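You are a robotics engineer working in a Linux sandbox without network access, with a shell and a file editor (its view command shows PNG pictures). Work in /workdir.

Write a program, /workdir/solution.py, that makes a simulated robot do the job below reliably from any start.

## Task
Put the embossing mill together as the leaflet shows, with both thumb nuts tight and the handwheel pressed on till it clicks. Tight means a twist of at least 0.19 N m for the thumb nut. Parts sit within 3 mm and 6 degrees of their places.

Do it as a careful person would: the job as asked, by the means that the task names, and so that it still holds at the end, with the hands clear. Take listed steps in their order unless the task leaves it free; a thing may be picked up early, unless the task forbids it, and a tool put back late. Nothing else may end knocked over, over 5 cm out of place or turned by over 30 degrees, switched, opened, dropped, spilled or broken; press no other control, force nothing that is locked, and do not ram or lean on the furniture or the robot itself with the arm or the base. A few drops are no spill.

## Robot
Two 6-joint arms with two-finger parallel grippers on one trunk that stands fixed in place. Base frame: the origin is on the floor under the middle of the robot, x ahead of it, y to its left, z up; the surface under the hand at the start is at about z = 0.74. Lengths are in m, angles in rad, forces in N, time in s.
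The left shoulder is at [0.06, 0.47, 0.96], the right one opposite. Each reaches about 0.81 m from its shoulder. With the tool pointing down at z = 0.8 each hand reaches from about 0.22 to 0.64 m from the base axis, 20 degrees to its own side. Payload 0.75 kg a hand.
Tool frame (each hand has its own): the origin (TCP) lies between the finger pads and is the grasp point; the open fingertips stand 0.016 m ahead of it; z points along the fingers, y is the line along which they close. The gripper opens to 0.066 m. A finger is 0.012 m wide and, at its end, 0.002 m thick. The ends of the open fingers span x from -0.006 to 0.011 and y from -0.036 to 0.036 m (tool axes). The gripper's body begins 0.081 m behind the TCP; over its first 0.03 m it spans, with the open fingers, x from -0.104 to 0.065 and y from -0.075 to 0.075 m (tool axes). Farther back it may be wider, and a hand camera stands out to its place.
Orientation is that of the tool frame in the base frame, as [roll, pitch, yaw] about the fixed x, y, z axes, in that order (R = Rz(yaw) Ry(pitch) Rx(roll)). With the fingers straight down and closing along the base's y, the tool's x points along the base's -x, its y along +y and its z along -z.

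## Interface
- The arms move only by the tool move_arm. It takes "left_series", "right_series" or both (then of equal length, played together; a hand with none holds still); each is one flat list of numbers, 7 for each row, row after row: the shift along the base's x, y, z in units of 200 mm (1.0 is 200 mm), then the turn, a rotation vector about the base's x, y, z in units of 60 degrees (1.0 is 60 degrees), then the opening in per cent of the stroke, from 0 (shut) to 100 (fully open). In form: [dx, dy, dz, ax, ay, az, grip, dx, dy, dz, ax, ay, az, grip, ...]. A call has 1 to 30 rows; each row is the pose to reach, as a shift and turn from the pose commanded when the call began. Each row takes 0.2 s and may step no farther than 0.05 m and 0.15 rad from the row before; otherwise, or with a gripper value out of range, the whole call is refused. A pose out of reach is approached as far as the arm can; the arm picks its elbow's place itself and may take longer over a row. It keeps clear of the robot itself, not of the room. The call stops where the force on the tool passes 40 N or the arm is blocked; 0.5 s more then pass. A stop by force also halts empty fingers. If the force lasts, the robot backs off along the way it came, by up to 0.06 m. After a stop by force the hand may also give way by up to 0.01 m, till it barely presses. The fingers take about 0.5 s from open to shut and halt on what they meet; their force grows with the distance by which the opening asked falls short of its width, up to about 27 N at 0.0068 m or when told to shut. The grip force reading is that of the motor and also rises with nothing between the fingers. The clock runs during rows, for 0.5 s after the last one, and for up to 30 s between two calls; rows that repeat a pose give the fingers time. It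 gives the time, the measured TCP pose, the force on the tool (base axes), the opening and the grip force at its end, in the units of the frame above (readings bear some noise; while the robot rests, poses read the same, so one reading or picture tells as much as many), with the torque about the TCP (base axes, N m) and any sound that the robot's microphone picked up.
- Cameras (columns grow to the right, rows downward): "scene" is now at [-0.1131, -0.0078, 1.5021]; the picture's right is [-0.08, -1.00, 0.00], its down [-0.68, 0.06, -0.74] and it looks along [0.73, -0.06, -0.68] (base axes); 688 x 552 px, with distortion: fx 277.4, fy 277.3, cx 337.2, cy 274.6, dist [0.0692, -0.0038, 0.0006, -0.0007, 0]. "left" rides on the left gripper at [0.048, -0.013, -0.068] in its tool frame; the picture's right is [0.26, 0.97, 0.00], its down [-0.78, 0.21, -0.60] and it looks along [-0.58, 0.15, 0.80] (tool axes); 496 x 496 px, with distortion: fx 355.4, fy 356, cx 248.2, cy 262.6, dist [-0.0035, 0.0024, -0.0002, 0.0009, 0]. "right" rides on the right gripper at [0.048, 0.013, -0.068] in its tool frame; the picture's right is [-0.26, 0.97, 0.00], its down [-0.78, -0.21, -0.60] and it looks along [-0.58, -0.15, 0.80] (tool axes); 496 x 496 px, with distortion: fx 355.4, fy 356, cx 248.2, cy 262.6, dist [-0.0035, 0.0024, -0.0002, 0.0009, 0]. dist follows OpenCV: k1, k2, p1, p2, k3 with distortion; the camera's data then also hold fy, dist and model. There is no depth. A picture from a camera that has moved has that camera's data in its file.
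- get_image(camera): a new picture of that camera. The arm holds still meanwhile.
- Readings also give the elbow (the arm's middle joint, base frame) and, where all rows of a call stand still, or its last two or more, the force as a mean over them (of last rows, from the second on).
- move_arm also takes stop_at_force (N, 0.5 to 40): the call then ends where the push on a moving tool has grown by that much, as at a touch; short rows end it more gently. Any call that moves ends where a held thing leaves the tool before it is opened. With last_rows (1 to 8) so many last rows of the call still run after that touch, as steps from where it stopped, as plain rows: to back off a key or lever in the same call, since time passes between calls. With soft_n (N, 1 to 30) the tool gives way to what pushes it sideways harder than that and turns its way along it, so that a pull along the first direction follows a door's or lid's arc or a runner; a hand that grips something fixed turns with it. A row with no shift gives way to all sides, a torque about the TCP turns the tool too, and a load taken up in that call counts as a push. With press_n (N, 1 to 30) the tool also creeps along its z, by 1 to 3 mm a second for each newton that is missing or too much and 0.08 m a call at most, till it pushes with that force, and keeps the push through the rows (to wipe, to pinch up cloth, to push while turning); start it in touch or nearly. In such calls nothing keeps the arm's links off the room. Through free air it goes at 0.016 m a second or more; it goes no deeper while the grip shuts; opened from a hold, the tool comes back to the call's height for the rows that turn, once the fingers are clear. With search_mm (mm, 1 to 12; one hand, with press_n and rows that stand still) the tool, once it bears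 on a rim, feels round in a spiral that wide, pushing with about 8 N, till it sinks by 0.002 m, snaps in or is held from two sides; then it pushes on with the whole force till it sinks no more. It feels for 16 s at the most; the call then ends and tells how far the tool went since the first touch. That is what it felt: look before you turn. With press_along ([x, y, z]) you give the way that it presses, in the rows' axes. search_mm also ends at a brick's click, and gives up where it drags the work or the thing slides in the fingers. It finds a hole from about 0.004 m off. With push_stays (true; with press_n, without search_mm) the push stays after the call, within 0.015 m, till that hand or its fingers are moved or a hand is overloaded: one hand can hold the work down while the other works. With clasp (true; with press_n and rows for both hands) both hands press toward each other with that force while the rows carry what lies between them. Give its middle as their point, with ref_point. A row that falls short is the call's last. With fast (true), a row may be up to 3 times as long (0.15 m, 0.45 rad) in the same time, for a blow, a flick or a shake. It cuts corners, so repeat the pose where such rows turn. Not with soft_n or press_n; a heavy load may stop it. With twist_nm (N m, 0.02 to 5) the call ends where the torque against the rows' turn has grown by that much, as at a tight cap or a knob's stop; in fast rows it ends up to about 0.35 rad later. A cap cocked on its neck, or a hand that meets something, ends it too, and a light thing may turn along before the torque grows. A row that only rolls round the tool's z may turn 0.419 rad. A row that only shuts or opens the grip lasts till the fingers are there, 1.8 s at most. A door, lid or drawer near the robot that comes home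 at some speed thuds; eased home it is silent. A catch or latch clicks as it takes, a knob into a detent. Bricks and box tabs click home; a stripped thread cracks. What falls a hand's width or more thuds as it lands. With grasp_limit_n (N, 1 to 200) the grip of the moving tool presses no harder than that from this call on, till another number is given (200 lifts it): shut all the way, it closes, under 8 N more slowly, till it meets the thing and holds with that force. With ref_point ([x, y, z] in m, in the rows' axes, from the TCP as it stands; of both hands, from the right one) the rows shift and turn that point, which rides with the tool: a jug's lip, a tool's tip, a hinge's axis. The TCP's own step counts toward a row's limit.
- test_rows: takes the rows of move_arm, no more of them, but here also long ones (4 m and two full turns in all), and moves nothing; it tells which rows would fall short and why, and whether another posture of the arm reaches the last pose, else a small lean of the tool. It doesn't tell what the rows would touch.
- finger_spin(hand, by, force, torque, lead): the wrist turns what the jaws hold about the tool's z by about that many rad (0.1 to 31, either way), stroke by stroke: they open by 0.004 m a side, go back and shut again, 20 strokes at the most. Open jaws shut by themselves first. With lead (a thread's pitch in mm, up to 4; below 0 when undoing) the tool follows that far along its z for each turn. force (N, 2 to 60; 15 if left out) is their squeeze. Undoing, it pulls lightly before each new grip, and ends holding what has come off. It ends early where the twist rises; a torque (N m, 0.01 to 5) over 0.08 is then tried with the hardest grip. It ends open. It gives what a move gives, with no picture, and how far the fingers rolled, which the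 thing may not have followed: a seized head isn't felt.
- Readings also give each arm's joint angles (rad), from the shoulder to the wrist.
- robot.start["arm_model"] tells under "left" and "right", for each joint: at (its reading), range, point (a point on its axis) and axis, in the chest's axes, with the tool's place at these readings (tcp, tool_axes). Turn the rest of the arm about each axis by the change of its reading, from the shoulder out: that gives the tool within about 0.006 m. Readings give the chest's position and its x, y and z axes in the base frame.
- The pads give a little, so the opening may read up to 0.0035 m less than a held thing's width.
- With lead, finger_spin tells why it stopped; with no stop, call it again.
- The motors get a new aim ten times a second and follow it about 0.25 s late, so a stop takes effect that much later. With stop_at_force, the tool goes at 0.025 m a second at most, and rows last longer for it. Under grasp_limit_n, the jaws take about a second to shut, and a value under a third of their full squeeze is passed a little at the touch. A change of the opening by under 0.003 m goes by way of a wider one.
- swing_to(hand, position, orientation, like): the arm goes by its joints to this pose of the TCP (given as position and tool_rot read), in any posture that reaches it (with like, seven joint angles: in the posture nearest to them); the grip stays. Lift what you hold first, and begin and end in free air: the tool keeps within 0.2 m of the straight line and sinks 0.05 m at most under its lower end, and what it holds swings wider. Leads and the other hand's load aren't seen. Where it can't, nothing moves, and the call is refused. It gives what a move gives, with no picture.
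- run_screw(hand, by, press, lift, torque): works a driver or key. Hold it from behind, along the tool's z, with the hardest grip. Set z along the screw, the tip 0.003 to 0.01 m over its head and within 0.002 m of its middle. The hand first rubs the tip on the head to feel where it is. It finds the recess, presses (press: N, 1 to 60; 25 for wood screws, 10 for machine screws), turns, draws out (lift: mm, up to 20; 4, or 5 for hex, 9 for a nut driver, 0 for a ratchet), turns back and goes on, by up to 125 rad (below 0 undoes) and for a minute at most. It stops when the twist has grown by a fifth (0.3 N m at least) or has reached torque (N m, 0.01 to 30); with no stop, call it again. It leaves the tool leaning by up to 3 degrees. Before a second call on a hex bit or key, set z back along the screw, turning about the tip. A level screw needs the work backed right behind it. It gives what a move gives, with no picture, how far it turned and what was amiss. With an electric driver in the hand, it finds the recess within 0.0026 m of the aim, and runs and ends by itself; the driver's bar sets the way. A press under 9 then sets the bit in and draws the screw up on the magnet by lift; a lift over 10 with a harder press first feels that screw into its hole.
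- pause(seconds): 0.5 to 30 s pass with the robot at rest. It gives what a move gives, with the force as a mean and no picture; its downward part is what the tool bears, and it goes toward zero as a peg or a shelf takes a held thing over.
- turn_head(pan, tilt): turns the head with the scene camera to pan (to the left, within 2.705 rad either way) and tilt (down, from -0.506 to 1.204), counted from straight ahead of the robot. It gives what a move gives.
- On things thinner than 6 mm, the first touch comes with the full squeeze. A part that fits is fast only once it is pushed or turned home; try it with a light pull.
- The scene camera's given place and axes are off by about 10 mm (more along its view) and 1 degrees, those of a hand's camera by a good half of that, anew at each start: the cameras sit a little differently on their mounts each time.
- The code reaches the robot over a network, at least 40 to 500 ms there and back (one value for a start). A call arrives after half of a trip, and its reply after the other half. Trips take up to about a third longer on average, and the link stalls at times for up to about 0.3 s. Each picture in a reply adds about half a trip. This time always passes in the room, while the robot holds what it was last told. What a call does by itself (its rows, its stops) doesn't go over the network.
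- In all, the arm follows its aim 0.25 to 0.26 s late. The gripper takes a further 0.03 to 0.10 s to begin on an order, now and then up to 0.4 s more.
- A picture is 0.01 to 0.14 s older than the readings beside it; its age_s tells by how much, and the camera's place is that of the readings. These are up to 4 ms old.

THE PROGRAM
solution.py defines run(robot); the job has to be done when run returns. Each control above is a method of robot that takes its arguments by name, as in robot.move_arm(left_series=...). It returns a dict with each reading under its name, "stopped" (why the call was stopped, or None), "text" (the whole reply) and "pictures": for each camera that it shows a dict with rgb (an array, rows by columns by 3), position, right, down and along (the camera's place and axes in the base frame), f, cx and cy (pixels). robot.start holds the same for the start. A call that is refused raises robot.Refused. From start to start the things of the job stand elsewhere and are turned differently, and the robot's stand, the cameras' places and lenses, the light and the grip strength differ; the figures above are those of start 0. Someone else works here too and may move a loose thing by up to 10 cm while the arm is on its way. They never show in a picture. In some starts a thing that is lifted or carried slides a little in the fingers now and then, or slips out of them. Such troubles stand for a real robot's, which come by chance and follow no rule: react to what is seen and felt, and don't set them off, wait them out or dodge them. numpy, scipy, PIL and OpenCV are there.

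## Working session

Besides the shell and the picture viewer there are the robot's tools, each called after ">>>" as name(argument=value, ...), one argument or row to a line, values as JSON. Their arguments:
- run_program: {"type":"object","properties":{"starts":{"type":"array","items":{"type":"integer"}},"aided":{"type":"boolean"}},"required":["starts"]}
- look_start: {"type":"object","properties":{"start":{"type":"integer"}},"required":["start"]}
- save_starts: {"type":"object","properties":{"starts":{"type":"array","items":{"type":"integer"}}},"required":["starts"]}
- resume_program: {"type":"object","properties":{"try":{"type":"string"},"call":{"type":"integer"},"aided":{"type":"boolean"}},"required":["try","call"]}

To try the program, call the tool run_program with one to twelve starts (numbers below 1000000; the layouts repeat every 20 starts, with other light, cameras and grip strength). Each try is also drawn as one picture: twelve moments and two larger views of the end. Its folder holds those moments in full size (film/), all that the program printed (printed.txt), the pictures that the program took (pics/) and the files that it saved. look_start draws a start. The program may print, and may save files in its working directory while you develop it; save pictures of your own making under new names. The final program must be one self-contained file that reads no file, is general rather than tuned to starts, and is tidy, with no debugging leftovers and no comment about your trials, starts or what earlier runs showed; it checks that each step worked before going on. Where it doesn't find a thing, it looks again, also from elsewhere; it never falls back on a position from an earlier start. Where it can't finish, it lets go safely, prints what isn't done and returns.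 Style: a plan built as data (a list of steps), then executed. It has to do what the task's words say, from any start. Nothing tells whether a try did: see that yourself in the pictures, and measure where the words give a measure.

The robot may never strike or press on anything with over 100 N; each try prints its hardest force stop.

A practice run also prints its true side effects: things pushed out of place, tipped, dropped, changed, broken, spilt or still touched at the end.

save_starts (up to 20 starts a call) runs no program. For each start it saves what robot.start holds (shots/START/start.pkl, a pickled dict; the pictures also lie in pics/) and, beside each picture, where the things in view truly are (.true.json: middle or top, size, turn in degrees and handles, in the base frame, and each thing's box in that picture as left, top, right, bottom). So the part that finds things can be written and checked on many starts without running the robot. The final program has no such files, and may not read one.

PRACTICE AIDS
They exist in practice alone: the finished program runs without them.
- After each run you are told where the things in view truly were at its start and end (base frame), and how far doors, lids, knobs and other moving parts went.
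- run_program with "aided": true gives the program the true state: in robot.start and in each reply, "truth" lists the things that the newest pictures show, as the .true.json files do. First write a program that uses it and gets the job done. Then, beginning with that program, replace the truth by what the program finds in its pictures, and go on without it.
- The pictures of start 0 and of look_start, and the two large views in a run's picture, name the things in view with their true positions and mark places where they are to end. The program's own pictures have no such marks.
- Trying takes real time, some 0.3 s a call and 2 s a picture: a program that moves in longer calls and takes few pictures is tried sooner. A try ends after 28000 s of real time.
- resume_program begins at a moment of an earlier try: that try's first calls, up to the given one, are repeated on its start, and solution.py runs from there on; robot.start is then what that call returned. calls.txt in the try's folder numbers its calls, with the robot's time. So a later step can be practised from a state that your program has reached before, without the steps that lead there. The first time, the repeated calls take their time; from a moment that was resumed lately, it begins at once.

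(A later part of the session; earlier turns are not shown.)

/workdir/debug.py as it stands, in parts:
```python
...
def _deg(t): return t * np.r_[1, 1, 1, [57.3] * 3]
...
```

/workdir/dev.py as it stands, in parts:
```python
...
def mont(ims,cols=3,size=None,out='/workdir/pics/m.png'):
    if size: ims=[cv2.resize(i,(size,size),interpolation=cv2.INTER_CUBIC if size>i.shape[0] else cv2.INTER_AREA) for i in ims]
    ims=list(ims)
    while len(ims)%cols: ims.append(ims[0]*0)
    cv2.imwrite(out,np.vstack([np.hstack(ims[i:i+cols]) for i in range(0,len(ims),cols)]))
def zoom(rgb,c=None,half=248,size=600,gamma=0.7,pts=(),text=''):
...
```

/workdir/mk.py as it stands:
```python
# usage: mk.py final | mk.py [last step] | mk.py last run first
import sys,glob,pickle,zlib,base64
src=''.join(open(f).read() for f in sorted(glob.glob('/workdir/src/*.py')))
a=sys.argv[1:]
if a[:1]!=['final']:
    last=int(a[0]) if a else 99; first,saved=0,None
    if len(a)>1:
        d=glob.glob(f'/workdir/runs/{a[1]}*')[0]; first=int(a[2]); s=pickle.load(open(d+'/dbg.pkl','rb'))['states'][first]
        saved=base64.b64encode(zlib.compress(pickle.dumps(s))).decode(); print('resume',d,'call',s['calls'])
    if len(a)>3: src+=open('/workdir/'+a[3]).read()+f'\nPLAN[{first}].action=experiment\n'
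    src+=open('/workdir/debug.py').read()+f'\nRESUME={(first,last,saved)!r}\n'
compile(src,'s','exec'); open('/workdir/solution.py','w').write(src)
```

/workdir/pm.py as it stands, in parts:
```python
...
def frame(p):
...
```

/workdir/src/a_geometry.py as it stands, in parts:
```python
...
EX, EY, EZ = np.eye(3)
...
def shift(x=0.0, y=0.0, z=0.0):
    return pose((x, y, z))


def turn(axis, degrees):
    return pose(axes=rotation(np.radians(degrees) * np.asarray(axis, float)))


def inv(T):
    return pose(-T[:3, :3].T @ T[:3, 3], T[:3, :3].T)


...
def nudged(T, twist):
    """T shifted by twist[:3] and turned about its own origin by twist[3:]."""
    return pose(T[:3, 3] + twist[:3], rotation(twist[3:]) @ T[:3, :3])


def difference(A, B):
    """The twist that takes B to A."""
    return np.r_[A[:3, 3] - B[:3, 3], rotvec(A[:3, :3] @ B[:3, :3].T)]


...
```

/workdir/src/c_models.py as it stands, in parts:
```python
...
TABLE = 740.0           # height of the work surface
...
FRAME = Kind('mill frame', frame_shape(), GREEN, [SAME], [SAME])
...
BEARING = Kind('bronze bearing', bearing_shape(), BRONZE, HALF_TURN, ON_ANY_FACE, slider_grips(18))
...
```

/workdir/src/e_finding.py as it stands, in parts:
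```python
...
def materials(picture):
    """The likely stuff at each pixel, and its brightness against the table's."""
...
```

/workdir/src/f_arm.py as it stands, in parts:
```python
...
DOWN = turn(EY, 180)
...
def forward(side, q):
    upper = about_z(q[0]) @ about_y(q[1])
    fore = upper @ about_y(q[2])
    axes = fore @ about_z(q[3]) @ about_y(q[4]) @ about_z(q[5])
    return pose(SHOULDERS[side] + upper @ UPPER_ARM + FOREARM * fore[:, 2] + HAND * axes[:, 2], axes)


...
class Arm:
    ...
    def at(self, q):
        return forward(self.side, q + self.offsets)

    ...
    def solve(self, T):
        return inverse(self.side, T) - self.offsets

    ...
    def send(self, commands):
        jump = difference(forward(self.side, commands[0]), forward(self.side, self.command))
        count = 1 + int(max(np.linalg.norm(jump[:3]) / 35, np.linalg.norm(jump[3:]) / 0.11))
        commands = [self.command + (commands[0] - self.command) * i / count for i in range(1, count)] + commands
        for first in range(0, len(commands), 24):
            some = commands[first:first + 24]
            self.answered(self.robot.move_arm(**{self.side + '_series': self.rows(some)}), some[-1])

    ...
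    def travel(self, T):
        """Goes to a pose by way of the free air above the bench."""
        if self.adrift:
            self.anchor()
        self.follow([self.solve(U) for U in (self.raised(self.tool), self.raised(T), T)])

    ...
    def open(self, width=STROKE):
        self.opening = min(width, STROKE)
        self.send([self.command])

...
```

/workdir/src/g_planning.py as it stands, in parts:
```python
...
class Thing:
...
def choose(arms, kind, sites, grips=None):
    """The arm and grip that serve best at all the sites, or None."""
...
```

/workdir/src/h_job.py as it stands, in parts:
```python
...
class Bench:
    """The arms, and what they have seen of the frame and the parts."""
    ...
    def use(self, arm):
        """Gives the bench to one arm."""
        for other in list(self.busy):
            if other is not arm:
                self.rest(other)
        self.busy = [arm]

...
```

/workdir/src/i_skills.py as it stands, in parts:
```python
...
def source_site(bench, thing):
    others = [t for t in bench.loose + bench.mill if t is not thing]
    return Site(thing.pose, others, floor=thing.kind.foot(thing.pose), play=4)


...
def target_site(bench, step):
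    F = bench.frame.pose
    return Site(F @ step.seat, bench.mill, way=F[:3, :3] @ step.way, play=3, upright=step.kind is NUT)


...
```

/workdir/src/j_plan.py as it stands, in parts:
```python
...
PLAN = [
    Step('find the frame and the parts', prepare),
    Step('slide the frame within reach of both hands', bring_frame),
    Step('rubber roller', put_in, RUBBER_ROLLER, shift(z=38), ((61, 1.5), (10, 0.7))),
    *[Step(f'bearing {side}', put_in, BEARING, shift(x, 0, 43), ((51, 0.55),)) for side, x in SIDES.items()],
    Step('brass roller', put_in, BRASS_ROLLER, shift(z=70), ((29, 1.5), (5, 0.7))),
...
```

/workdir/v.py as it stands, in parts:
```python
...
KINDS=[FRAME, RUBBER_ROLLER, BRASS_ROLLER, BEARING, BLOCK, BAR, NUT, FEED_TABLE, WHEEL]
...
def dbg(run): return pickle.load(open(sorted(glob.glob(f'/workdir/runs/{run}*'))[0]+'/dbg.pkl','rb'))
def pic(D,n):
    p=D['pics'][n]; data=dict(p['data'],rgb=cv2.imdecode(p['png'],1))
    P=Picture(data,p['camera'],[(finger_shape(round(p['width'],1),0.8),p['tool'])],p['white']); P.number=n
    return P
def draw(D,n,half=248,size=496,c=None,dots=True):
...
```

>>> resume_program(
  try="013_start0",
  call=118,
)

```text
start 0: the program ran to its end; ended at 450 s after 107 calls; force stops 0; side effects: none; picture: runs/015_start0/film.png
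truly, at the start (base frame, m): mill frame middle [0.528, -0.072, 0.797], turned -82.0 degrees; rubber roller middle [0.676, 0.172, 0.764], turned -180.0 degrees; brass roller middle [0.606, 0.161, 0.764], turned -180.0 degrees; bronze bearing middle [0.495, -0.225, 0.762], turned -90.0 degrees; pressure block middle [0.495, -0.34, 0.76], turned -90.0 degrees; clamp bar middle [0.58, -0.23, 0.758], turned -90.0 degrees; feed table middle [0.509, 0.226, 0.758], turned -90.0 degrees; bronze bearing middle [0.495, -0.282, 0.762], turned -90.0 degrees; pressure block middle [0.495, -0.397, 0.76], turned -90.0 degrees; clamp bar middle [0.58, -0.285, 0.758], turned -90.0 degrees; feed table middle [0.509, 0.116, 0.758], turned -90.0 degrees; thumb nut middle [0.665, -0.232, 0.755], turned 90.0 degrees; thumb nut middle [0.665, -0.294, 0.755], turned 90.0 degrees; handwheel middle [0.619, -0.381, 0.774], turned 0.0 degrees; bearing board middle [0.58, -0.31, 0.749], turned -90.0 degrees; roller board middle [0.584, 0.171, 0.747], turned -90.0 degrees
truly, at the end (base frame, m): mill frame middle [0.322, -0.023, 0.797], turned -54.0 degrees; rubber roller middle [0.322, -0.024, 0.78], turned -144.0 degrees; brass roller middle [0.604, 0.162, 0.764], turned -180.0 degrees; bronze bearing middle [0.29, 0.022, 0.799], turned -54.0 degrees; feed table middle [0.507, 0.226, 0.758], turned -90.0 degrees; clamp bar middle [0.58, -0.285, 0.758], turned -90.0 degrees; feed table middle [0.507, 0.116, 0.758], turned -90.0 degrees; thumb nut middle [0.665, -0.232, 0.755], turned 90.0 degrees; thumb nut middle [0.665, -0.294, 0.755], turned 90.0 degrees; handwheel middle [0.619, -0.381, 0.774], turned 0.0 degrees; roller board middle [0.582, 0.172, 0.747], turned -90.0 degrees
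 -0.59 -0.08 -0.12  0.18  0.14] F [1.4, 1.2, -2.9] w 20.0
      mv r c216 err [ 0.09 -0.41  0.12 -0.05  0.13 -0.31] F [-1.9, -1.3, -1.9] w 20.0
  P20 right call 217 tool [303.03  28.44 871.77] w 20.0
    fit mill frame 0.53 n533 d[-0.46  0.14 -1.31  0.32  0.3  -0.03] sd[0.22 0.19 0.38 0.16 0.13 0.13]
    fit bronze bearing 0.64 n354 d[-0.02  0.02 -0.03  0.01  0.06 -0.05] sd[0.21 0.12 0.31 0.32 0.41 0.28]
    fit bronze bearing 0.64 n354 d[-0.03  0.01 -0.07 -0.01  0.11 -0.05] sd[0.22 0.12 0.37 0.34 0.47 0.28]
   => along 54.59 aside 0.36 off [ 0.27 -0.19 54.59 -0.25  0.02 -0.29]
      mv contact r c218 err [-0.37  0.18 -0.07  0.3  -0.23  0.08] F [0.0, 0.8, 1.3] w 20.0
      mv contact r c219 err [-0.13  0.15  4.02  0.27 -0.1  -0.02] F [-2.5, -3.2, 13.9] w 20.0
  P21 right call 220 tool [302.43  29.23 818.28] w 20.0
    fit mill frame 0.49 n353 d[-0.79 -0.35 -0.06  0.14  0.27 -0.18] sd[0.26 0.19 0.3  0.12 0.16 0.13]
    fit bronze bearing 0.63 n226 d[-0.19 -0.01  0.03  0.02  0.33  0.  ] sd[0.28 0.17 0.42 0.41 0.51 0.34]
    fit bronze bearing 0.63 n226 d[-0.26 -0.05  0.08 -0.15  0.58 -0.01] sd[0.38 0.21 0.73 0.48 0.67 0.34]
   => along -0.12 aside 0.70 off [-0.49  0.52 -0.12  0.07  0.53  0.16]
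      mv r c223 err [-0.45 -1.06 -6.19 -0.3   0.12  0.23] F [0.4, 0.7, -3.1] w 26.9
  P22 right call 225 tool [302.1   28.29 879.67] w 66.2
    fit mill frame 0.56 n683 d[ 0.17  0.99 -0.72  0.28  0.25  0.15] sd[0.22 0.15 0.37 0.12 0.12 0.1 ]
    fit bronze bearing 0.60 n233 d[-0.15  0.61 -0.14  0.41  0.25 -0.38] sd[0.41 0.29 1.03 0.68 0.83 0.54]
bearing far from the handwheel: -0.1 mm along, 0.6 mm aside, score 0.60
=== step 4 bearing by the handwheel: call 225, 108 s real, 24 s cpu
Traceback (most recent call last):
  File "solution.py", line 1691, in run
    _run(Spy(robot))
    ~~~~^^^^^^^^^^^^
  File "solution.py", line 1613, in run
    step.action(bench, step)
    ~~~~~~~~~~~^^^^^^^^^^^^^
  File "solution.py", line 1687, in action
    old(b, step)
    ~~~^^^^^^^^^
  File "solution.py", line 1499, in put_in
    choice = fetch(bench, step.kind, target_site(bench, step))
  File "solution.py", line 1371, in fetch
    choice, stage = staging(bench, thing, target)
                    ~~~~~~~^^^^^^^^^^^^^^^^^^^^^^
  File "solution.py", line 1400, in staging
    raise Trouble(f'no grip gets the {kind.name} from where it lies to its place')
<run_path>.Trouble: no grip gets the bronze bearing from where it lies to its place

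END 225 calls, 23 pictures, 108 s real, 24 s cpu
```

```bash
cd /workdir && cat >> v.py <<'EOF'
def restore(s):
    class R: start=pickle.load(open('/workdir/shots/0/start.pkl','rb'))
    b=Bench(R)
    for a, d in zip(b.arms, s['arms']): a.__dict__.update(d)
    b.busy = [b.arms[i] for i in s['busy']]; b.frame = Thing(FRAME, s['frame']); b.loose = [Thing(KINDS[k], T) for k, T in s['loose']]
    b.seats = [(KINDS[k], T) for k, T in s['seats']]; b.sightings = [(b.arms[x[0]],) + x[1:] for x in s['sightings']]; b.__dict__.update(s['rest'])
    return b
EOF
grep -v "^    fit\|^      mv" runs/015_start0/printed.txt | cut -c1-150 | head -60
python3 - <<'EOF'
from v import *
D=dbg('015'); b=restore(D['states'][4])
t=[t for t in b.loose if t.kind is BEARING][0]; print(t.pose)
print(choose(b.arms,BEARING,[source_site(b,t)]),choose(b.arms,BEARING,[target_site(b,PLAN[4])]))
EOF
python3 v.py 015 16 17 18 20 21 22
```

```text
=== step 2 rubber roller: call 118, 0 s real, 1 s cpu
 pick rubber roller at [677.1  169.48 761.79] by left cost 8.6 grip [-5.43  0.   11.23] leans [32, 14]
  P0 left call 122 tool [640.83 183.76 821.54] w 66.0
  P1 left call 124 tool [655.24 175.39 789.85] w 66.0
   shut 30.900000000000002 27.0
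  P2 left call 136 tool [661.82 172.67 912.33] w 30.9
  P3 left call 140 tool [316.27 -24.41 874.42] w 30.9
   => along 84.92 aside 2.43 off [ 2.28  0.07 84.92 -0.64 -0.68  0.09]
  P4 left call 142 tool [314.8  -22.92 854.36] w 30.9
   => along 64.75 aside 0.43 off [ 0.21  0.16 64.75  0.06 -0.29  0.24]
  P5 left call 150 tool [315.25 -22.03 802.67] w 30.9
   => along 13.56 aside 1.24 off [-0.02  1.13 13.56  0.11  0.21 -0.12]
  P6 left call 153 tool [314.04 -22.9  803.13] w 30.9
   => along 14.23 aside 0.43 off [ 0.26 -0.15 14.23  0.22 -0.05 -0.19]
  P7 left call 157 tool [315.48 -23.55 809.24] w 30.9
   => along 20.11 aside 1.38 off [ 1.24  0.37 20.11 -0.22 -0.32  0.24]
  P8 left call 161 tool [314.27 -22.54 802.67] w 30.9
   => along 13.53 aside 0.39 off [-0.04  0.31 13.53 -0.34 -0.31 -0.01]
  P9 left call 164 tool [314.25 -23.54 789.6 ] w 30.9
   => along 0.23 aside 0.82 off [ 0.73  0.05  0.23  0.21 -0.35  0.15]
  P10 left call 169 tool [315.41 -23.02 866.59] w 65.9
rubber roller: -0.0 mm along, 0.7 mm aside, score 0.55
=== step 3 bearing far from the handwheel: call 169, 53 s real, 11 s cpu
 pick bronze bearing at [ 494.32 -287.73  756.23] by right cost 0.5 grip [  0.  -14.7  34. ] leans [0, 0]
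  P11 right call 174 tool [ 507.89 -287.66  828.44] w 66.3
  P12 right call 176 tool [ 506.62 -286.62  803.11] w 66.3
  P13 right call 178 tool [ 399.48 -280.77  972.57] w 66.3
   loose [('bronze bearing', 495, -231, 757, 90), ('pressure block', 495, -404, 754, 90), ('pressure block', 494, -346, 757, 90), ('clamp bar', 581, -
 pick bronze bearing at [ 495.2  -231.16  757.45] by right cost 0.5 grip [  0.  -14.7  34. ] leans [0, 0]
  P14 right call 181 tool [ 509.7  -231.04  833.56] w 66.3
  P15 right call 183 tool [ 505.25 -229.98  802.95] w 66.3
   shut 20.0 27.0
  P16 right call 194 tool [ 503.57 -232.06  913.76] w 20.0
  P17 right call 196 tool [300.46  30.75 891.48] w 20.0
   => along 74.08 aside 2.92 off [-2.7  -0.78 74.08  0.56 -0.08  0.05]
  P18 right call 203 tool [302.96  27.41 870.12] w 20.0
   => along 53.13 aside 1.74 off [ 1.54 -0.87 53.13 -0.62 -0.31 -0.08]
  P19 right call 210 tool [303.07  29.39 875.67] w 20.0
   => along 58.64 aside 0.59 off [-0.34  0.32 58.64 -0.27 -0.13  0.  ]
  P20 right call 217 tool [303.03  28.44 871.77] w 20.0
   => along 54.59 aside 0.36 off [ 0.27 -0.19 54.59 -0.25  0.02 -0.29]
  P21 right call 220 tool [302.43  29.23 818.28] w 20.0
   => along -0.12 aside 0.70 off [-0.49  0.52 -0.12  0.07  0.53  0.16]
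  P22 right call 225 tool [302.1   28.29 879.67] w 66.2
bearing far from the handwheel: -0.1 mm along, 0.6 mm aside, score 0.60
=== step 4 bearing by the handwheel: call 225, 108 s real, 24 s cpu
Traceback (most recent call last):
  File "solution.py", line 1691, in run
    _run(Spy(robot))
    ~~~~^^^^^^^^^^^^
  File "solution.py", line 1613, in run
    step.action(bench, step)
    ~~~~~~~~~~~^^^^^^^^^^^^^
  File "solution.py", line 1687, in action
    old(b, step)
    ~~~^^^^^^^^^
  File "solution.py", line 1499, in put_in
    choice = fetch(bench, step.kind, target_site(bench, step))
  File "solution.py", line 1371, in fetch
    choice, stage = staging(bench, thing, target)
[[  -0.07    1.      0.    521.57]
 [   1.      0.07    0.   -279.18]
 [   0.      0.     -1.    772.86]
 [   0.      0.      0.      1.  ]]
None Choice(arm=<dev.Arm object at 0x7f4f281eb770>, grip=array([[  0. ,   1. ,   0. ,   0. ],
       [  1. ,   0. ,   0. , -14.7],
       [  0. ,   0. ,  -1. ,  34. ],
       [  0. ,   0. ,   0. ,   1. ]]), width=20.2, tools=[array([[ -0.81,  -0.58,   0.  , 364.69],
       [ -0.58,   0.81,   0.  , -60.93],
       [  0.  ,   0.  ,  -1.  , 817.  ],
       [  0.  ,   0.  ,   0.  ,   1.  ]])], cost=np.float64(0.501911997795105))
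```

View /workdir/pics/m.png

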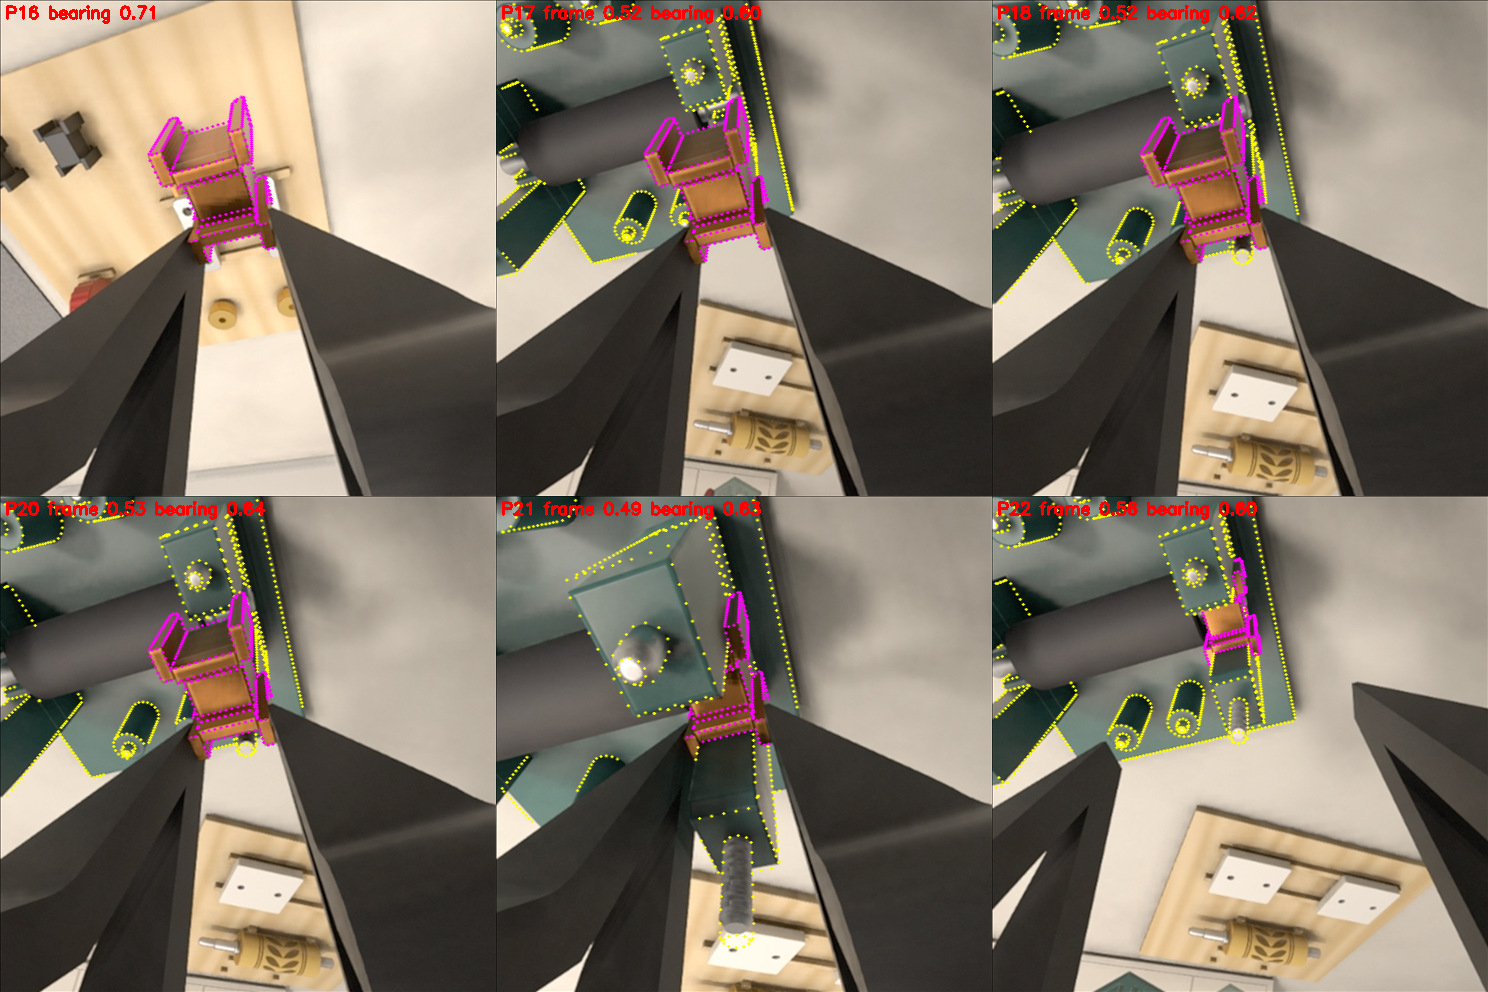

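```bash
cd /workdir && grep -A12 "P11 right" runs/015_start0/printed.txt | cut -c1-150; python3 - <<'EOF'
from v import *
D=dbg('015')
mont([draw(D,11,130,500),draw(D,12,130,500),draw(D,13,110,500,(248,220),dots=False)],3)
for f in D['fits']:
    if f['pic']==13: print(f['pose'][:3,3],f['pose'][:3,2],round(f['score'],2))
EOF
```

```text
  P11 right call 174 tool [ 507.89 -287.66  828.44] w 66.3
    fit bronze bearing 0.63 n344 d[-2.92  1.6   1.59 -0.14 -0.11  0.37] sd[0.27 0.18 0.84 0.43 0.46 0.44]
      mv r c175 err [ 0.64 -0.62  0.76 -0.08 -0.03 -0.15] F [0.8, 1.0, 1.8] w 66.3
  P12 right call 176 tool [ 506.62 -286.62  803.11] w 66.3
    fit bronze bearing 0.20 n359 d[3.1  5.17 1.12 0.   0.12 0.82] sd[0.59 0.3  1.03 0.48 0.69 1.25]
    fit bronze bearing 0.27 n372 d[ 6.13  5.01  0.91 -0.06  0.    1.85] sd[0.64 0.26 1.13 0.44 0.63 1.31]
    fit bronze bearing 0.22 n368 d[ 3.56  5.17  1.85 -0.02  4.04  0.86] sd[1.77 0.32 1.29 0.59 3.54 1.41]
      mv r c177 err [-1.44  1.06  2.98  0.28 -0.18 -0.01] F [4.9, 2.4, -0.1] w 66.3
  P13 right call 178 tool [ 399.48 -280.77  972.57] w 66.3
   loose [('bronze bearing', 495, -231, 757, 90), ('pressure block', 495, -404, 754, 90), ('pressure block', 494, -346, 757, 90), ('clamp bar', 581, -
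 pick bronze bearing at [ 495.2  -231.16  757.45] by right cost 0.5 grip [  0.  -14.7  34. ] leans [0, 0]
      mv r c180 err [-0.26  0.1  -4.38 -0.22  0.63  0.3 ] F [1.6, 1.9, 1.1] w 66.3
  P14 right call 181 tool [ 509.7  -231.04  833.56] w 66.3
[ 491.82 -228.69  746.09] [-0. -0.  1.] 0.55
[ 492.21 -228.57  772.87] [ 0.  0. -1.] 0.52
[ 504.03 -229.91  759.96] [-1.    0.05  0.  ] 0.4
[ 476.25 -228.84  761.1 ] [ 1.   -0.05  0.  ] 0.41
[ 492.34 -228.58  745.14] [-0. -0.  1.] 0.54
[ 522.08 -279.15  745.1 ] [0. 0. 1.] 0.58
[ 521.57 -279.18  772.86] [ 0.  0. -1.] 0.58
[ 531.87 -278.46  756.44] [-1.   -0.07  0.  ] 0.49
[ 506.4  -280.21  760.49] [ 1.    0.07 -0.  ] 0.48
[ 507.84 -279.63  764.72] [ 0.98 -0.19 -0.  ] 0.38
```

View /workdir/pics/m.png

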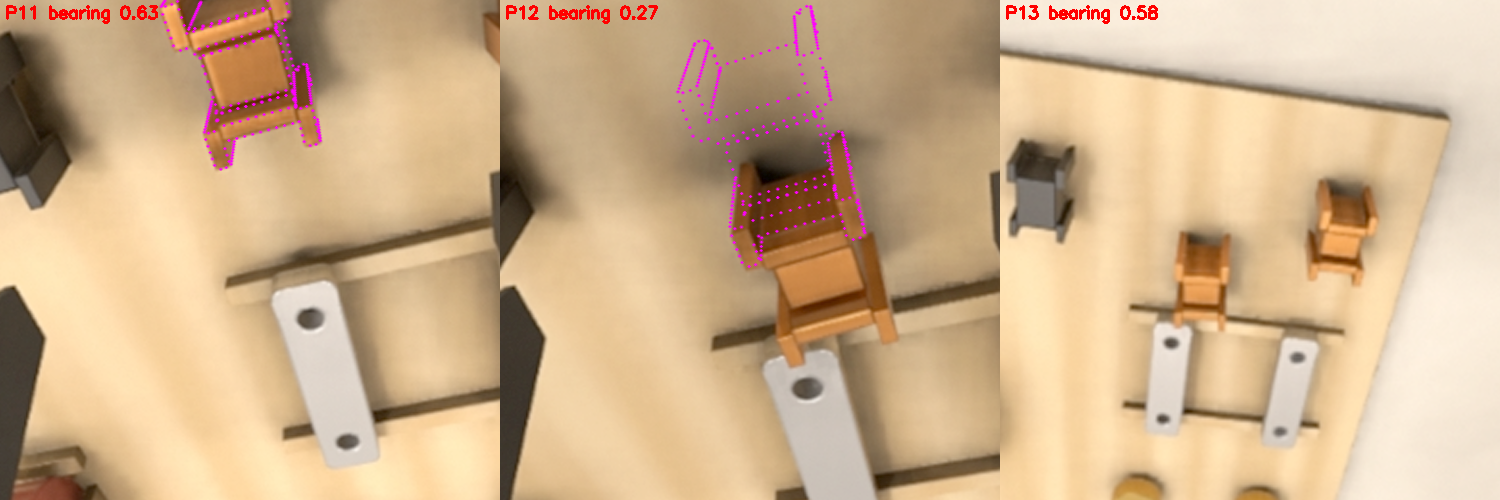

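```bash
cd /workdir && python3 - <<'EOF'
from v import *
D=dbg('012'); 
for n in (11,13,15,16):
    print(n,[(np.round(f['pose'][:3,3]).tolist(),np.round(f['pose'][2,2]),round(f['score'],2)) for f in D['fits'] if f['pic']==n and 'bearing' in f['name']])
P=pic(D,11); st,l=materials(P)
col=np.array([(0,0,0),(0,160,0),(200,200,200),(0,100,255),(80,80,80),(0,255,255),(255,255,255),(0,0,255),(255,0,0),(255,0,255)],np.uint8)
mont([zoom(P.rgb,(248,220),130,600),zoom(col[st][:,:,::-1],(248,220),130,600,1)],2)
b=restore(dbg('013')['states'][2])
def misses(x):
    out=[x[:12]/0.04,x[-6:]/5]
    for arm,joints,camera,stand in b.sightings:
        i=b.arms.index(arm); a=6*i; sx,sy,yaw=x[12:-6].reshape(-1,3)[stand]
        seen=shift(sx,sy,TABLE+2)@turn(EZ,yaw)@camera@inv(shift(*x[-6:][3*i:3*i+3])@arm.mount)
        out.append(difference(seen,forward(arm.side,joints+x[a:a+6]))/([1.2]*3+[0.005]*3))
    return np.concatenate(out)
r=least_squares(misses,np.r_[np.concatenate([a.offsets for a in b.arms]+b.stands),np.zeros(6)],x_scale='jac')
print(r.x[:12]*1000,r.x[12:],np.sqrt(np.diag(np.linalg.inv(r.jac.T@r.jac)))[-6:]); print(r.fun[18:].reshape(-1,6))
EOF
```

```text
11 [([495.0, -231.0, 744.0], np.float64(1.0), 0.63), ([495.0, -231.0, 771.0], np.float64(-1.0), 0.48), ([506.0, -232.0, 755.0], np.float64(-0.0), 0.31), ([479.0, -231.0, 756.0], np.float64(0.0), 0.29), ([495.0, -231.0, 745.0], np.float64(1.0), 0.62)]
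13 [([495.0, -231.0, 744.0], np.float64(1.0), 0.63), ([495.0, -230.0, 772.0], np.float64(-1.0), 0.49), ([504.0, -231.0, 762.0], np.float64(-0.0), 0.32), ([479.0, -230.0, 757.0], np.float64(0.0), 0.31)]
15 [([496.0, -229.0, 745.0], np.float64(1.0), 0.64), ([495.0, -229.0, 776.0], np.float64(-1.0), 0.49), ([502.0, -245.0, 764.0], np.float64(0.0), 0.19), ([490.0, -220.0, 761.0], np.float64(-0.0), 0.27), ([494.0, -228.0, 748.0], np.float64(1.0), 0.63)]
16 [([495.0, -231.0, 744.0], np.float64(1.0), 0.63), ([495.0, -231.0, 771.0], np.float64(-1.0), 0.47), ([477.0, -233.0, 763.0], np.float64(-0.0), 0.32), ([504.0, -233.0, 764.0], np.float64(0.0), 0.34), ([495.0, -231.0, 743.0], np.float64(1.0), 0.63)]Traceback (most recent call last):
  File "<stdin>", line 17, in <module>
    ainv = _umath_linalg.inv(a, signature=signature)
    raise LinAlgError("Singular matrix")
numpy.linalg.LinAlgError: Singular matrix
```

View /workdir/pics/m.png

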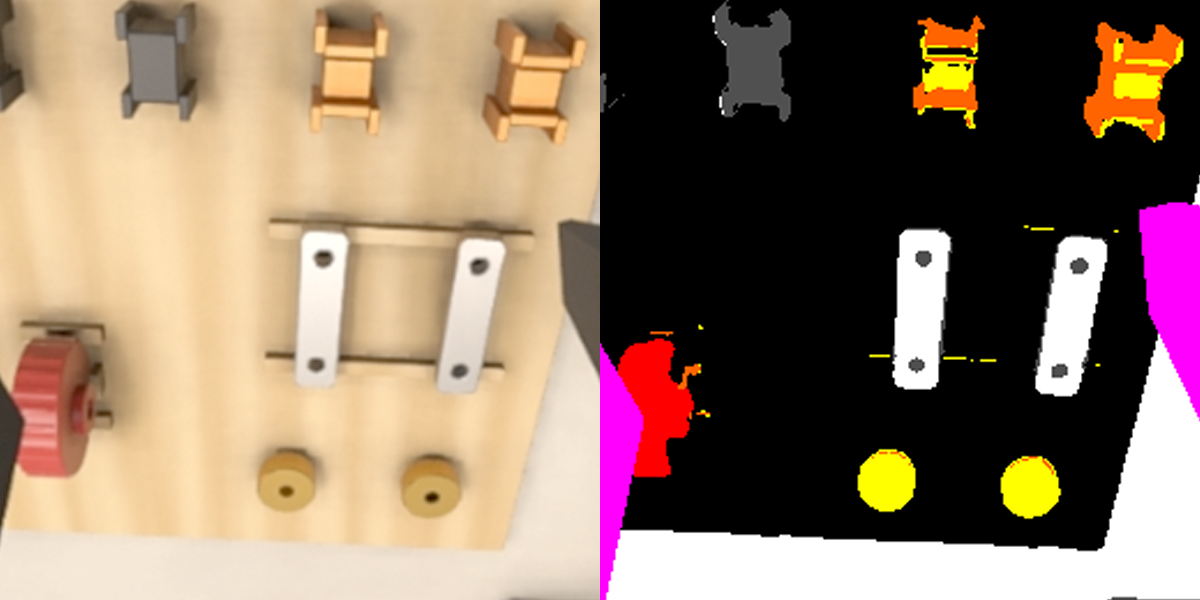

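```bash
cd /workdir && python3 - <<'EOF'
from v import *
b=restore(dbg('013')['states'][2])
for free in (5,0.001):
  def misses(x):
    out=[x[:12]/0.04,x[-6:]/free]
    for arm,joints,camera,stand in b.sightings:
        i=b.arms.index(arm); a=6*i; sx,sy,yaw=x[12:-6].reshape(-1,3)[stand]
        seen=shift(sx,sy,TABLE+2)@turn(EZ,yaw)@camera@inv(shift(*x[-6:][3*i:3*i+3])@arm.mount)
        out.append(difference(seen,forward(arm.side,joints+x[a:a+6]))/([1.2]*3+[0.005]*3))
    return np.concatenate(out)
  r=least_squares(misses,np.r_[np.concatenate([a.offsets for a in b.arms]+b.stands),np.zeros(6)],x_scale='jac')
  print(r.x[:12]*1000,r.x[-9:],np.sqrt(np.diag(np.linalg.pinv(r.jac.T@r.jac)))[-6:],r.cost)
print(r.fun[18:].reshape(-1,6))
EOF
```

```text
[  8.33   3.85  -3.17 -48.62  19.8    5.93   1.87 -10.05  13.42 -19.04  -7.62 -32.55] [321.83 -24.01 -53.96   0.17  -1.45   2.17  -0.44  -0.5    3.52] [0.68 0.89 2.61 0.74 0.81 3.17] 21.033037761729076
[  9.86   4.33   3.33 -49.9   13.07  16.73   2.31  -6.62  18.27 -21.98 -16.17 -22.69] [320.88 -24.41 -54.49  -0.    -0.     0.    -0.    -0.     0.  ] [0. 0. 0. 0. 0. 0.] 23.102350616731513
[[-0.07 -0.22 -0.02 -0.21 -1.09  0.05]
 [ 0.05 -0.17 -0.23 -0.2  -0.67 -0.21]
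 [-0.14  0.38  0.55  1.32  0.41  0.07]
 [-0.01  0.21 -1.32 -2.67 -0.62 -0.78]
 [-1.32  0.02  2.6   0.48 -0.2   0.46]
 [ 1.14 -0.17 -0.94  0.67 -0.35  0.37]
 [ 0.34 -0.04  0.06 -2.22  0.54 -0.13]
 [-0.   -0.   -0.07  0.69  0.23 -0.  ]
 [-0.09 -0.92  0.45  0.23  0.03  0.35]
 [ 0.67  0.07 -0.46  0.65  0.11 -0.32]
 [-0.43  0.92  0.91  0.13  0.77 -0.02]
 [-0.01 -0.3  -1.12 -0.5  -1.02  0.2 ]
 [-0.14  0.23 -0.78  1.55  0.17 -0.71]]<stdin>:12: RuntimeWarning: invalid value encountered in sqrt
```

```bash
cd /workdir && grep -v "^    fit" runs/015_start0/printed.txt | sed -n '/P15 right/,/P21 right/p' | cut -c1-110; grep -v "^    fit" runs/015_start0/printed.txt | sed -n '/P3 left/,/P9 left/p' | cut -c1-110
```

```text
  P15 right call 183 tool [ 505.25 -229.98  802.95] w 66.3
      mv r c185 err [-0.75 -0.43  0.89  0.03 -0.27 -0.28] F [-4.1, -1.5, 1.9] w 29.0
      mv r c186 err [ 0.94  0.39  1.22  0.1  -0.25 -0.12] F [0.6, 0.4, 2.3] w 29.0
      mv r c187 err [-0.54 -0.47 -0.88 -0.16  0.19  0.09] F [-1.7, -1.9, 1.6] w 29.0
      mv r c188 err [ 0.13  0.7   1.19  0.21 -0.2  -0.01] F [-4.9, -0.6, 1.4] w 29.0
      mv r c189 err [ 0.71  0.36  0.97 -0.08 -0.11  0.52] F [-3.2, -0.8, 1.4] w 29.0
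      mv r c190 err [ 0.65  0.35  0.48 -0.01 -0.26 -0.24] F [2.3, 0.9, 1.0] w 29.0
   shut 20.0 27.0
      mv r c192 err [-2.97 -0.67 -5.39 -0.22  0.93 -0.04] F [0.5, 0.4, -4.3] w 20.0
      mv r c193 err [-1.   -2.39 -0.33 -0.11 -0.13 -0.16] F [0.1, 0.9, -3.8] w 20.0
  P16 right call 194 tool [ 503.57 -232.06  913.76] w 20.0
      mv r c195 err [-1.81  2.81  4.68  0.69 -0.31  0.47] F [0.5, 1.7, 1.7] w 20.0
  P17 right call 196 tool [300.46  30.75 891.48] w 20.0
   => along 74.08 aside 2.92 off [-2.7  -0.78 74.08  0.56 -0.08  0.05]
      mv r c197 err [ 2.38 -0.36 -1.    0.    0.22 -0.2 ] F [-1.4, -1.1, 0.2] w 20.0
      mv r c198 err [ 0.02 -0.39 -0.89 -0.18 -0.04 -0.14] F [-0.9, -2.0, -1.7] w 20.0
      mv r c199 err [-0.17 -0.45 -0.04 -0.17  0.04  0.03] F [-1.1, -1.4, -2.8] w 20.0
      mv r c200 err [ 0.43  0.13  0.17 -0.01 -0.1   0.07] F [2.2, 5.0, -0.8] w 20.0
      mv r c201 err [-0.22  1.17 -0.49  0.34  0.05  0.  ] F [5.1, 8.6, -1.2] w 20.0
      mv r c202 err [ 0.03 -1.9  -1.51 -0.4   0.08 -0.03] F [3.7, 9.1, -1.2] w 20.0
  P18 right call 203 tool [302.96  27.41 870.12] w 20.0
   => along 53.13 aside 1.74 off [ 1.54 -0.87 53.13 -0.62 -0.31 -0.08]
      mv r c204 err [ 0.78 -0.14 -0.21 -0.05 -0.19 -0.12] F [1.1, 1.1, -1.8] w 20.0
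      mv r c205 err [-0.33  0.15  0.65  0.04  0.19  0.13] F [1.2, 3.9, -2.2] w 20.0
      mv r c206 err [-0.09  0.74  0.85  0.15  0.02  0.1 ] F [2.1, 3.3, -1.0] w 20.0
      mv r c207 err [ 0.58  1.52  1.02  0.41 -0.1  -0.03] F [3.0, 7.1, -1.5] w 20.0
      mv r c208 err [ 0.53 -0.94 -1.54 -0.22 -0.22 -0.19] F [2.8, 4.3, -3.0] w 20.0
      mv r c209 err [0.5  0.57 4.12 0.01 0.06 0.06] F [-0.8, -3.7, -3.1] w 20.0
  P19 right call 210 tool [303.07  29.39 875.67] w 20.0
   => along 58.64 aside 0.59 off [-0.34  0.32 58.64 -0.27 -0.13  0.  ]
      mv r c211 err [-0.61  1.26 -1.38  0.42  0.    0.01] F [1.2, 0.9, 0.2] w 20.0
      mv r c212 err [-0.64 -0.85  1.34 -0.41  0.07  0.08] F [-1.9, -3.9, -2.1] w 20.0
      mv r c213 err [ 0.38  1.32  1.19  0.31 -0.12  0.01] F [1.5, 4.5, -0.2] w 20.0
      mv r c214 err [-0.25 -0.99 -1.98 -0.11  0.19 -0.09] F [4.0, 7.7, -0.9] w 20.0
      mv r c215 err [-0.   -0.59 -0.08 -0.12  0.18  0.14] F [1.4, 1.2, -2.9] w 20.0
      mv r c216 err [ 0.09 -0.41  0.12 -0.05  0.13 -0.31] F [-1.9, -1.3, -1.9] w 20.0
  P20 right call 217 tool [303.03  28.44 871.77] w 20.0
   => along 54.59 aside 0.36 off [ 0.27 -0.19 54.59 -0.25  0.02 -0.29]
      mv contact r c218 err [-0.37  0.18 -0.07  0.3  -0.23  0.08] F [0.0, 0.8, 1.3] w 20.0
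      mv contact r c219 err [-0.13  0.15  4.02  0.27 -0.1  -0.02] F [-2.5, -3.2, 13.9] w 20.0
  P21 right call 220 tool [302.43  29.23 818.28] w 20.0
  P3 left call 140 tool [316.27 -24.41 874.42] w 30.9
   => along 84.92 aside 2.43 off [ 2.28  0.07 84.92 -0.64 -0.68  0.09]
      mv l c141 err [-0.26 -0.09  0.33 -0.12 -0.01  0.22] F [0.2, 0.0, -0.4] w 30.9
  P4 left call 142 tool [314.8  -22.92 854.36] w 30.9
   => along 64.75 aside 0.43 off [ 0.21  0.16 64.75  0.06 -0.29  0.24]
      mv contact l c143 err [-1.41 -0.61 -0.3   0.01  0.15 -0.65] F [-1.1, 3.0, -0.8] w 30.9
      mv l c144 err [-1.2  -0.66  0.71 -0.05 -0.07 -0.63] F [0.9, -0.5, 0.1] w 30.9
      mv l c145 err [-1.03 -0.03 -1.7   0.11  0.02  0.18] F [-0.7, 4.4, -1.6] w 30.9
      mv l c146 err [ 0.94 -0.17  2.21  0.27  0.05 -0.1 ] F [0.1, -0.4, -2.2] w 30.9
      mv l c147 err [ 0.38  0.96 -2.11 -0.19 -0.01  0.11] F [0.8, -2.7, -1.2] w 30.9
      mv l c148 err [ 0.17  1.58 -1.47  0.31  0.05  0.12] F [-0.2, 1.2, -5.1] w 30.9
      mv l c149 err [ 0.4   0.88 -0.33  0.17  0.13 -0.05] F [1.0, -1.9, -5.8] w 30.9
  P5 left call 150 tool [315.25 -22.03 802.67] w 30.9
   => along 13.56 aside 1.24 off [-0.02  1.13 13.56  0.11  0.21 -0.12]
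      mv l c151 err [-2.03 -0.88  0.01 -0.27  0.13  0.18] F [0.1, -0.7, -5.0] w 30.9
      mv l c152 err [-0.26 -0.28  0.5   0.16 -0.24 -0.34] F [-1.1, 1.0, -4.0] w 30.9
  P6 left call 153 tool [314.04 -22.9  803.13] w 30.9
   => along 14.23 aside 0.43 off [ 0.26 -0.15 14.23  0.22 -0.05 -0.19]
      mv contact l c154 err [ 1.29 -2.16  5.08 -0.62 -0.07  0.22] F [-0.4, 1.7, 0.5] w 30.9
      mv contact l c155 err [ 0.6  -3.06  8.27 -0.88 -0.15  0.66] F [-2.5, 2.9, 7.8] w 30.9
      mv contact l c156 err [ 1.45 -0.97  1.32 -0.05  0.23  0.28] F [1.1, -3.6, -5.3] w 30.9
  P7 left call 157 tool [315.48 -23.55 809.24] w 30.9
   => along 20.11 aside 1.38 off [ 1.24  0.37 20.11 -0.22 -0.32  0.24]
      mv l c158 err [ 0.91 -1.17  3.56 -0.33 -0.08 -0.14] F [-1.6, 4.2, -0.9] w 30.9
      mv l c159 err [ 0.7  -1.73  2.9  -0.44 -0.04  0.38] F [0.2, -1.0, -0.8] w 30.9
      mv l c160 err [-0.21  0.21 -0.42 -0.11  0.16  0.02] F [0.6, -0.8, -0.3] w 30.9
  P8 left call 161 tool [314.27 -22.54 802.67] w 30.9
   => along 13.53 aside 0.39 off [-0.04  0.31 13.53 -0.34 -0.31 -0.01]
      mv contact l c162 err [ 0.5  -0.56  0.91  0.05 -0.04 -0.  ] F [-3.7, 7.1, 0.3] w 30.9
      mv contact l c163 err [ 0.15 -0.66  3.44 -0.21 -0.3   0.04] F [-3.9, 6.8, 4.1] w 30.9
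  P9 left call 164 tool [314.25 -23.54 789.6 ] w 30.9
```

```bash
cd /workdir && cat > e1.py <<'EOF'

def experiment(bench, step):
    rng=np.random.default_rng(0)
    F=bench.frame.pose
    for arm,T in ((bench.arms[0],F@shift(-55,0,125)@BEARING.grips[0][0]),(bench.arms[1],shift(560,190,800)@turn(EY,-20)@DOWN)):
        bench.use(arm); arm.travel(T)
        q0=arm.solve(T); s=np.sign(arm.solve(shift(z=-5)@T)-q0+1e-9); print('dq',(arm.solve(shift(z=-5)@T)-q0)*1000,'sag',arm.sag*1000)
        lead=-arm.sag+s*arm.BAND
        for k in range(14):
            q=arm.solve(nudged(T,rng.normal(size=6)*[1,1,1,.003,.003,.003]))
            back=s*(2*arm.BAND+(0.006 if k<10 else 0.002))
            c=q+lead
            near=s*0.004
            arm.send([c-back]*2+[c-near,c-near/2,c,c] if k%2 or k>6 else [c-back]*2+[c,c])
            print('run',k,'lead',(arm.command-arm.joints)*1000,'err',_deg(difference(arm.tool,arm.at(q))))
            if k==0: lead=arm.command-arm.joints
            if k in(5,9):
                U=arm.at(q)
                for d in (1,2,3,6,9,20):
                    q=arm.solve(shift(z=-d)@U); arm.send([(q+lead+arm.command)/2,q+lead,q+lead])
                    print('   down',d,'lead',(arm.command-arm.joints)*1000,'err',_deg(difference(arm.tool,arm.at(q))))
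                j=arm.joints; arm.send([arm.command]*10); print('   wait',(arm.joints-j)*1000)
                arm.send([arm.solve(T)+lead])
        j=arm.joints; c=arm.command
        for k in list(range(1,14)):
            arm.send([c-s*arm.BAND*k*0.2]*2); print('   back',k,(arm.joints-j)*1000*s,'lead',(arm.command-arm.joints)*1000)
EOF
python3 mk.py 2 013 2 e1.py
```

```text
resume /workdir/runs/013_start0 call 118
```

>>> resume_program(
  try="013_start0",
  call=118,
)

```text
start 0: the program ran to its end; ended at 428 s after 92 calls; force stops 0; side effects: none; picture: runs/016_start0/film.png
truly, at the start (base frame, m): mill frame middle [0.528, -0.072, 0.797], turned -82.0 degrees; rubber roller middle [0.676, 0.172, 0.764], turned -180.0 degrees; brass roller middle [0.606, 0.161, 0.764], turned -180.0 degrees; bronze bearing middle [0.495, -0.225, 0.762], turned -90.0 degrees; pressure block middle [0.495, -0.34, 0.76], turned -90.0 degrees; clamp bar middle [0.58, -0.23, 0.758], turned -90.0 degrees; feed table middle [0.509, 0.226, 0.758], turned -90.0 degrees; bronze bearing middle [0.495, -0.282, 0.762], turned -90.0 degrees; pressure block middle [0.495, -0.397, 0.76], turned -90.0 degrees; clamp bar middle [0.58, -0.285, 0.758], turned -90.0 degrees; feed table middle [0.509, 0.116, 0.758], turned -90.0 degrees; thumb nut middle [0.665, -0.232, 0.755], turned 90.0 degrees; thumb nut middle [0.665, -0.294, 0.755], turned 90.0 degrees; handwheel middle [0.619, -0.381, 0.774], turned 0.0 degrees; bearing board middle [0.58, -0.31, 0.749], turned -90.0 degrees; roller board middle [0.584, 0.171, 0.747], turned -90.0 degrees
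truly, at the end (base frame, m): mill frame middle [0.322, -0.023, 0.797], turned -54.0 degrees; rubber roller middle [0.676, 0.172, 0.764], turned -180.0 degrees; brass roller middle [0.606, 0.161, 0.764], turned -180.0 degrees; bronze bearing middle [0.495, -0.225, 0.762], turned -90.0 degrees; pressure block middle [0.495, -0.34, 0.76], turned -90.0 degrees; clamp bar middle [0.58, -0.23, 0.758], turned -90.0 degrees; feed table middle [0.509, 0.226, 0.758], turned -90.0 degrees; bronze bearing middle [0.495, -0.282, 0.762], turned -90.0 degrees; pressure block middle [0.495, -0.397, 0.76], turned -90.0 degrees; clamp bar middle [0.58, -0.285, 0.758], turned -90.0 degrees; feed table middle [0.509, 0.116, 0.758], turned -90.0 degrees; thumb nut middle [0.665, -0.232, 0.755], turned 90.0 degrees; thumb nut middle [0.665, -0.294, 0.755], turned 90.0 degrees; handwheel middle [0.619, -0.381, 0.774], turned 0.0 degrees; roller board middle [0.584, 0.171, 0.747], turned -90.0 degrees; leaflet middle [0.836, 0.033, 0.873], turned -87.0 degrees
n 8 lead [ 2.3  -7.52 -1.39  0.63 -1.52  3.09] err [-0.02 -0.63 -0.95  0.07 -0.23  0.26]
run 9 lead [ 2.2  -3.79 -8.1   6.46  0.52 -6.25] err [-1.63 -0.56 -1.06  0.02 -0.01 -0.11]
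   down 1 lead [ 2.   -2.36 -8.43  6.96 -1.18 -7.05] err [-1.76 -0.35 -0.44  0.05  0.02 -0.1 ]
   down 2 lead [ 1.64 -4.77 -9.01  7.5  -2.14 -7.85] err [-2.33  0.23 -2.06  0.17  0.22 -0.09]
   down 3 lead [ 1.53 -3.47 -8.45  8.03 -3.84 -4.65] err [-2.25  0.24 -1.24  0.09  0.22  0.12]
   down 6 lead [ 1.89 -2.91 -7.13  7.79 -2.89 -5.05] err [-1.75 -0.34 -0.45  0.01  0.08  0.06]
   down 9 lead [ 1.85 -6.29 -7.12  7.59 -4.14 -7.47] err [-2.37  0.18 -2.41  0.22  0.29 -0.06]
   down 20 lead [ 1.07 -2.93 -7.98  6.44  0.71 -6.42] err [-1.17 -0.13 -0.47 -0.02 -0.06 -0.06]
   wait [ 0.53  0.68  1.35  0.16 -0.62  0.  ]
run 10 lead [  2.26 -12.45  -1.75   3.52  -0.33  -2.92] err [-0.9  -0.58 -3.92  0.18  0.05 -0.  ]
run 11 lead [ 4.17 -6.59 -0.36  4.64 -4.63 -3.5 ] err [-0.94 -1.84 -0.38  0.08 -0.08 -0.05]
run 12 lead [  2.74  -6.75 -13.62   3.82   1.42  -0.02] err [-3.39  0.59 -4.37  0.25  0.29  0.12]
run 13 lead [ 1.54 -6.23 -7.87  6.73 -2.29 -3.88] err [-2.11  0.28 -2.52  0.14  0.22  0.11]
   back 1 [ 0.11  0.37 -0.28  0.08 -0.32 -0.  ] lead [ 1.04 -9.4  -8.49  6.15 -2.11 -3.28]
   back 2 [ 0.37  0.78 -1.09  3.2   1.37  3.  ] lead [  0.38 -12.61  -8.58   2.53   0.08   0.32]
   back 3 [ 0.62  0.5  -1.89  2.25 -6.88  1.  ] lead [ -0.28 -15.13  -8.68   2.98  -7.67  -1.08]
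   back 4 [ 0.54  0.53 -3.74  0.22 -8.97  1.  ] lead [ -0.59 -17.96  -7.73   4.51  -9.26  -0.48]
   back 5 [ 0.53 -0.07 -5.58 -1.79 -2.28 -0.  ] lead [ -0.99 -20.15  -6.79   6.02  -2.07  -0.88]
   back 6 [ 0.62 -0.15 -5.74 -1.75 -2.19 -4.  ] lead [ -1.48 -22.88  -7.53   5.48  -1.49  -4.28]
   back 7 [ 0.6  -0.5  -5.77 -1.79 -5.65 -0.  ] lead [ -1.85 -25.33  -8.4    5.02  -4.44   0.32]
   back 8 [ 0.55 -0.89 -5.98 -1.77 -5.62 -0.  ] lead [ -2.2  -27.74  -9.09   4.5   -3.91   0.92]
   back 9 [ -0.45  -0.83  -9.73  -1.63 -11.57  -0.  ] lead [ -1.61 -30.6   -6.24   3.86  -9.36   1.52]
   back 10 [-0.61 -1.26 -9.3  -1.54  0.44 -2.  ] lead [ -1.85 -32.97  -7.57   3.27   3.15   0.12]
   back 11 [-0.48 -2.24 -8.96 -1.51 -7.13  1.  ] lead [ -2.38 -34.79  -8.81   2.74  -3.92   3.72]
   back 12 [ -1.15  -3.12 -12.61  -3.71  -9.3   -6.  ] lead [ -2.11 -36.71  -6.06   4.44  -5.59  -2.68]
   back 13 [ -1.17  -4.29 -13.08  -4.69  -8.69  -7.  ] lead [ -2.49 -38.33  -6.49   4.92  -4.48  -3.08]
END 210 calls, 0 pictures, 49 s real, 1 s cpu
```

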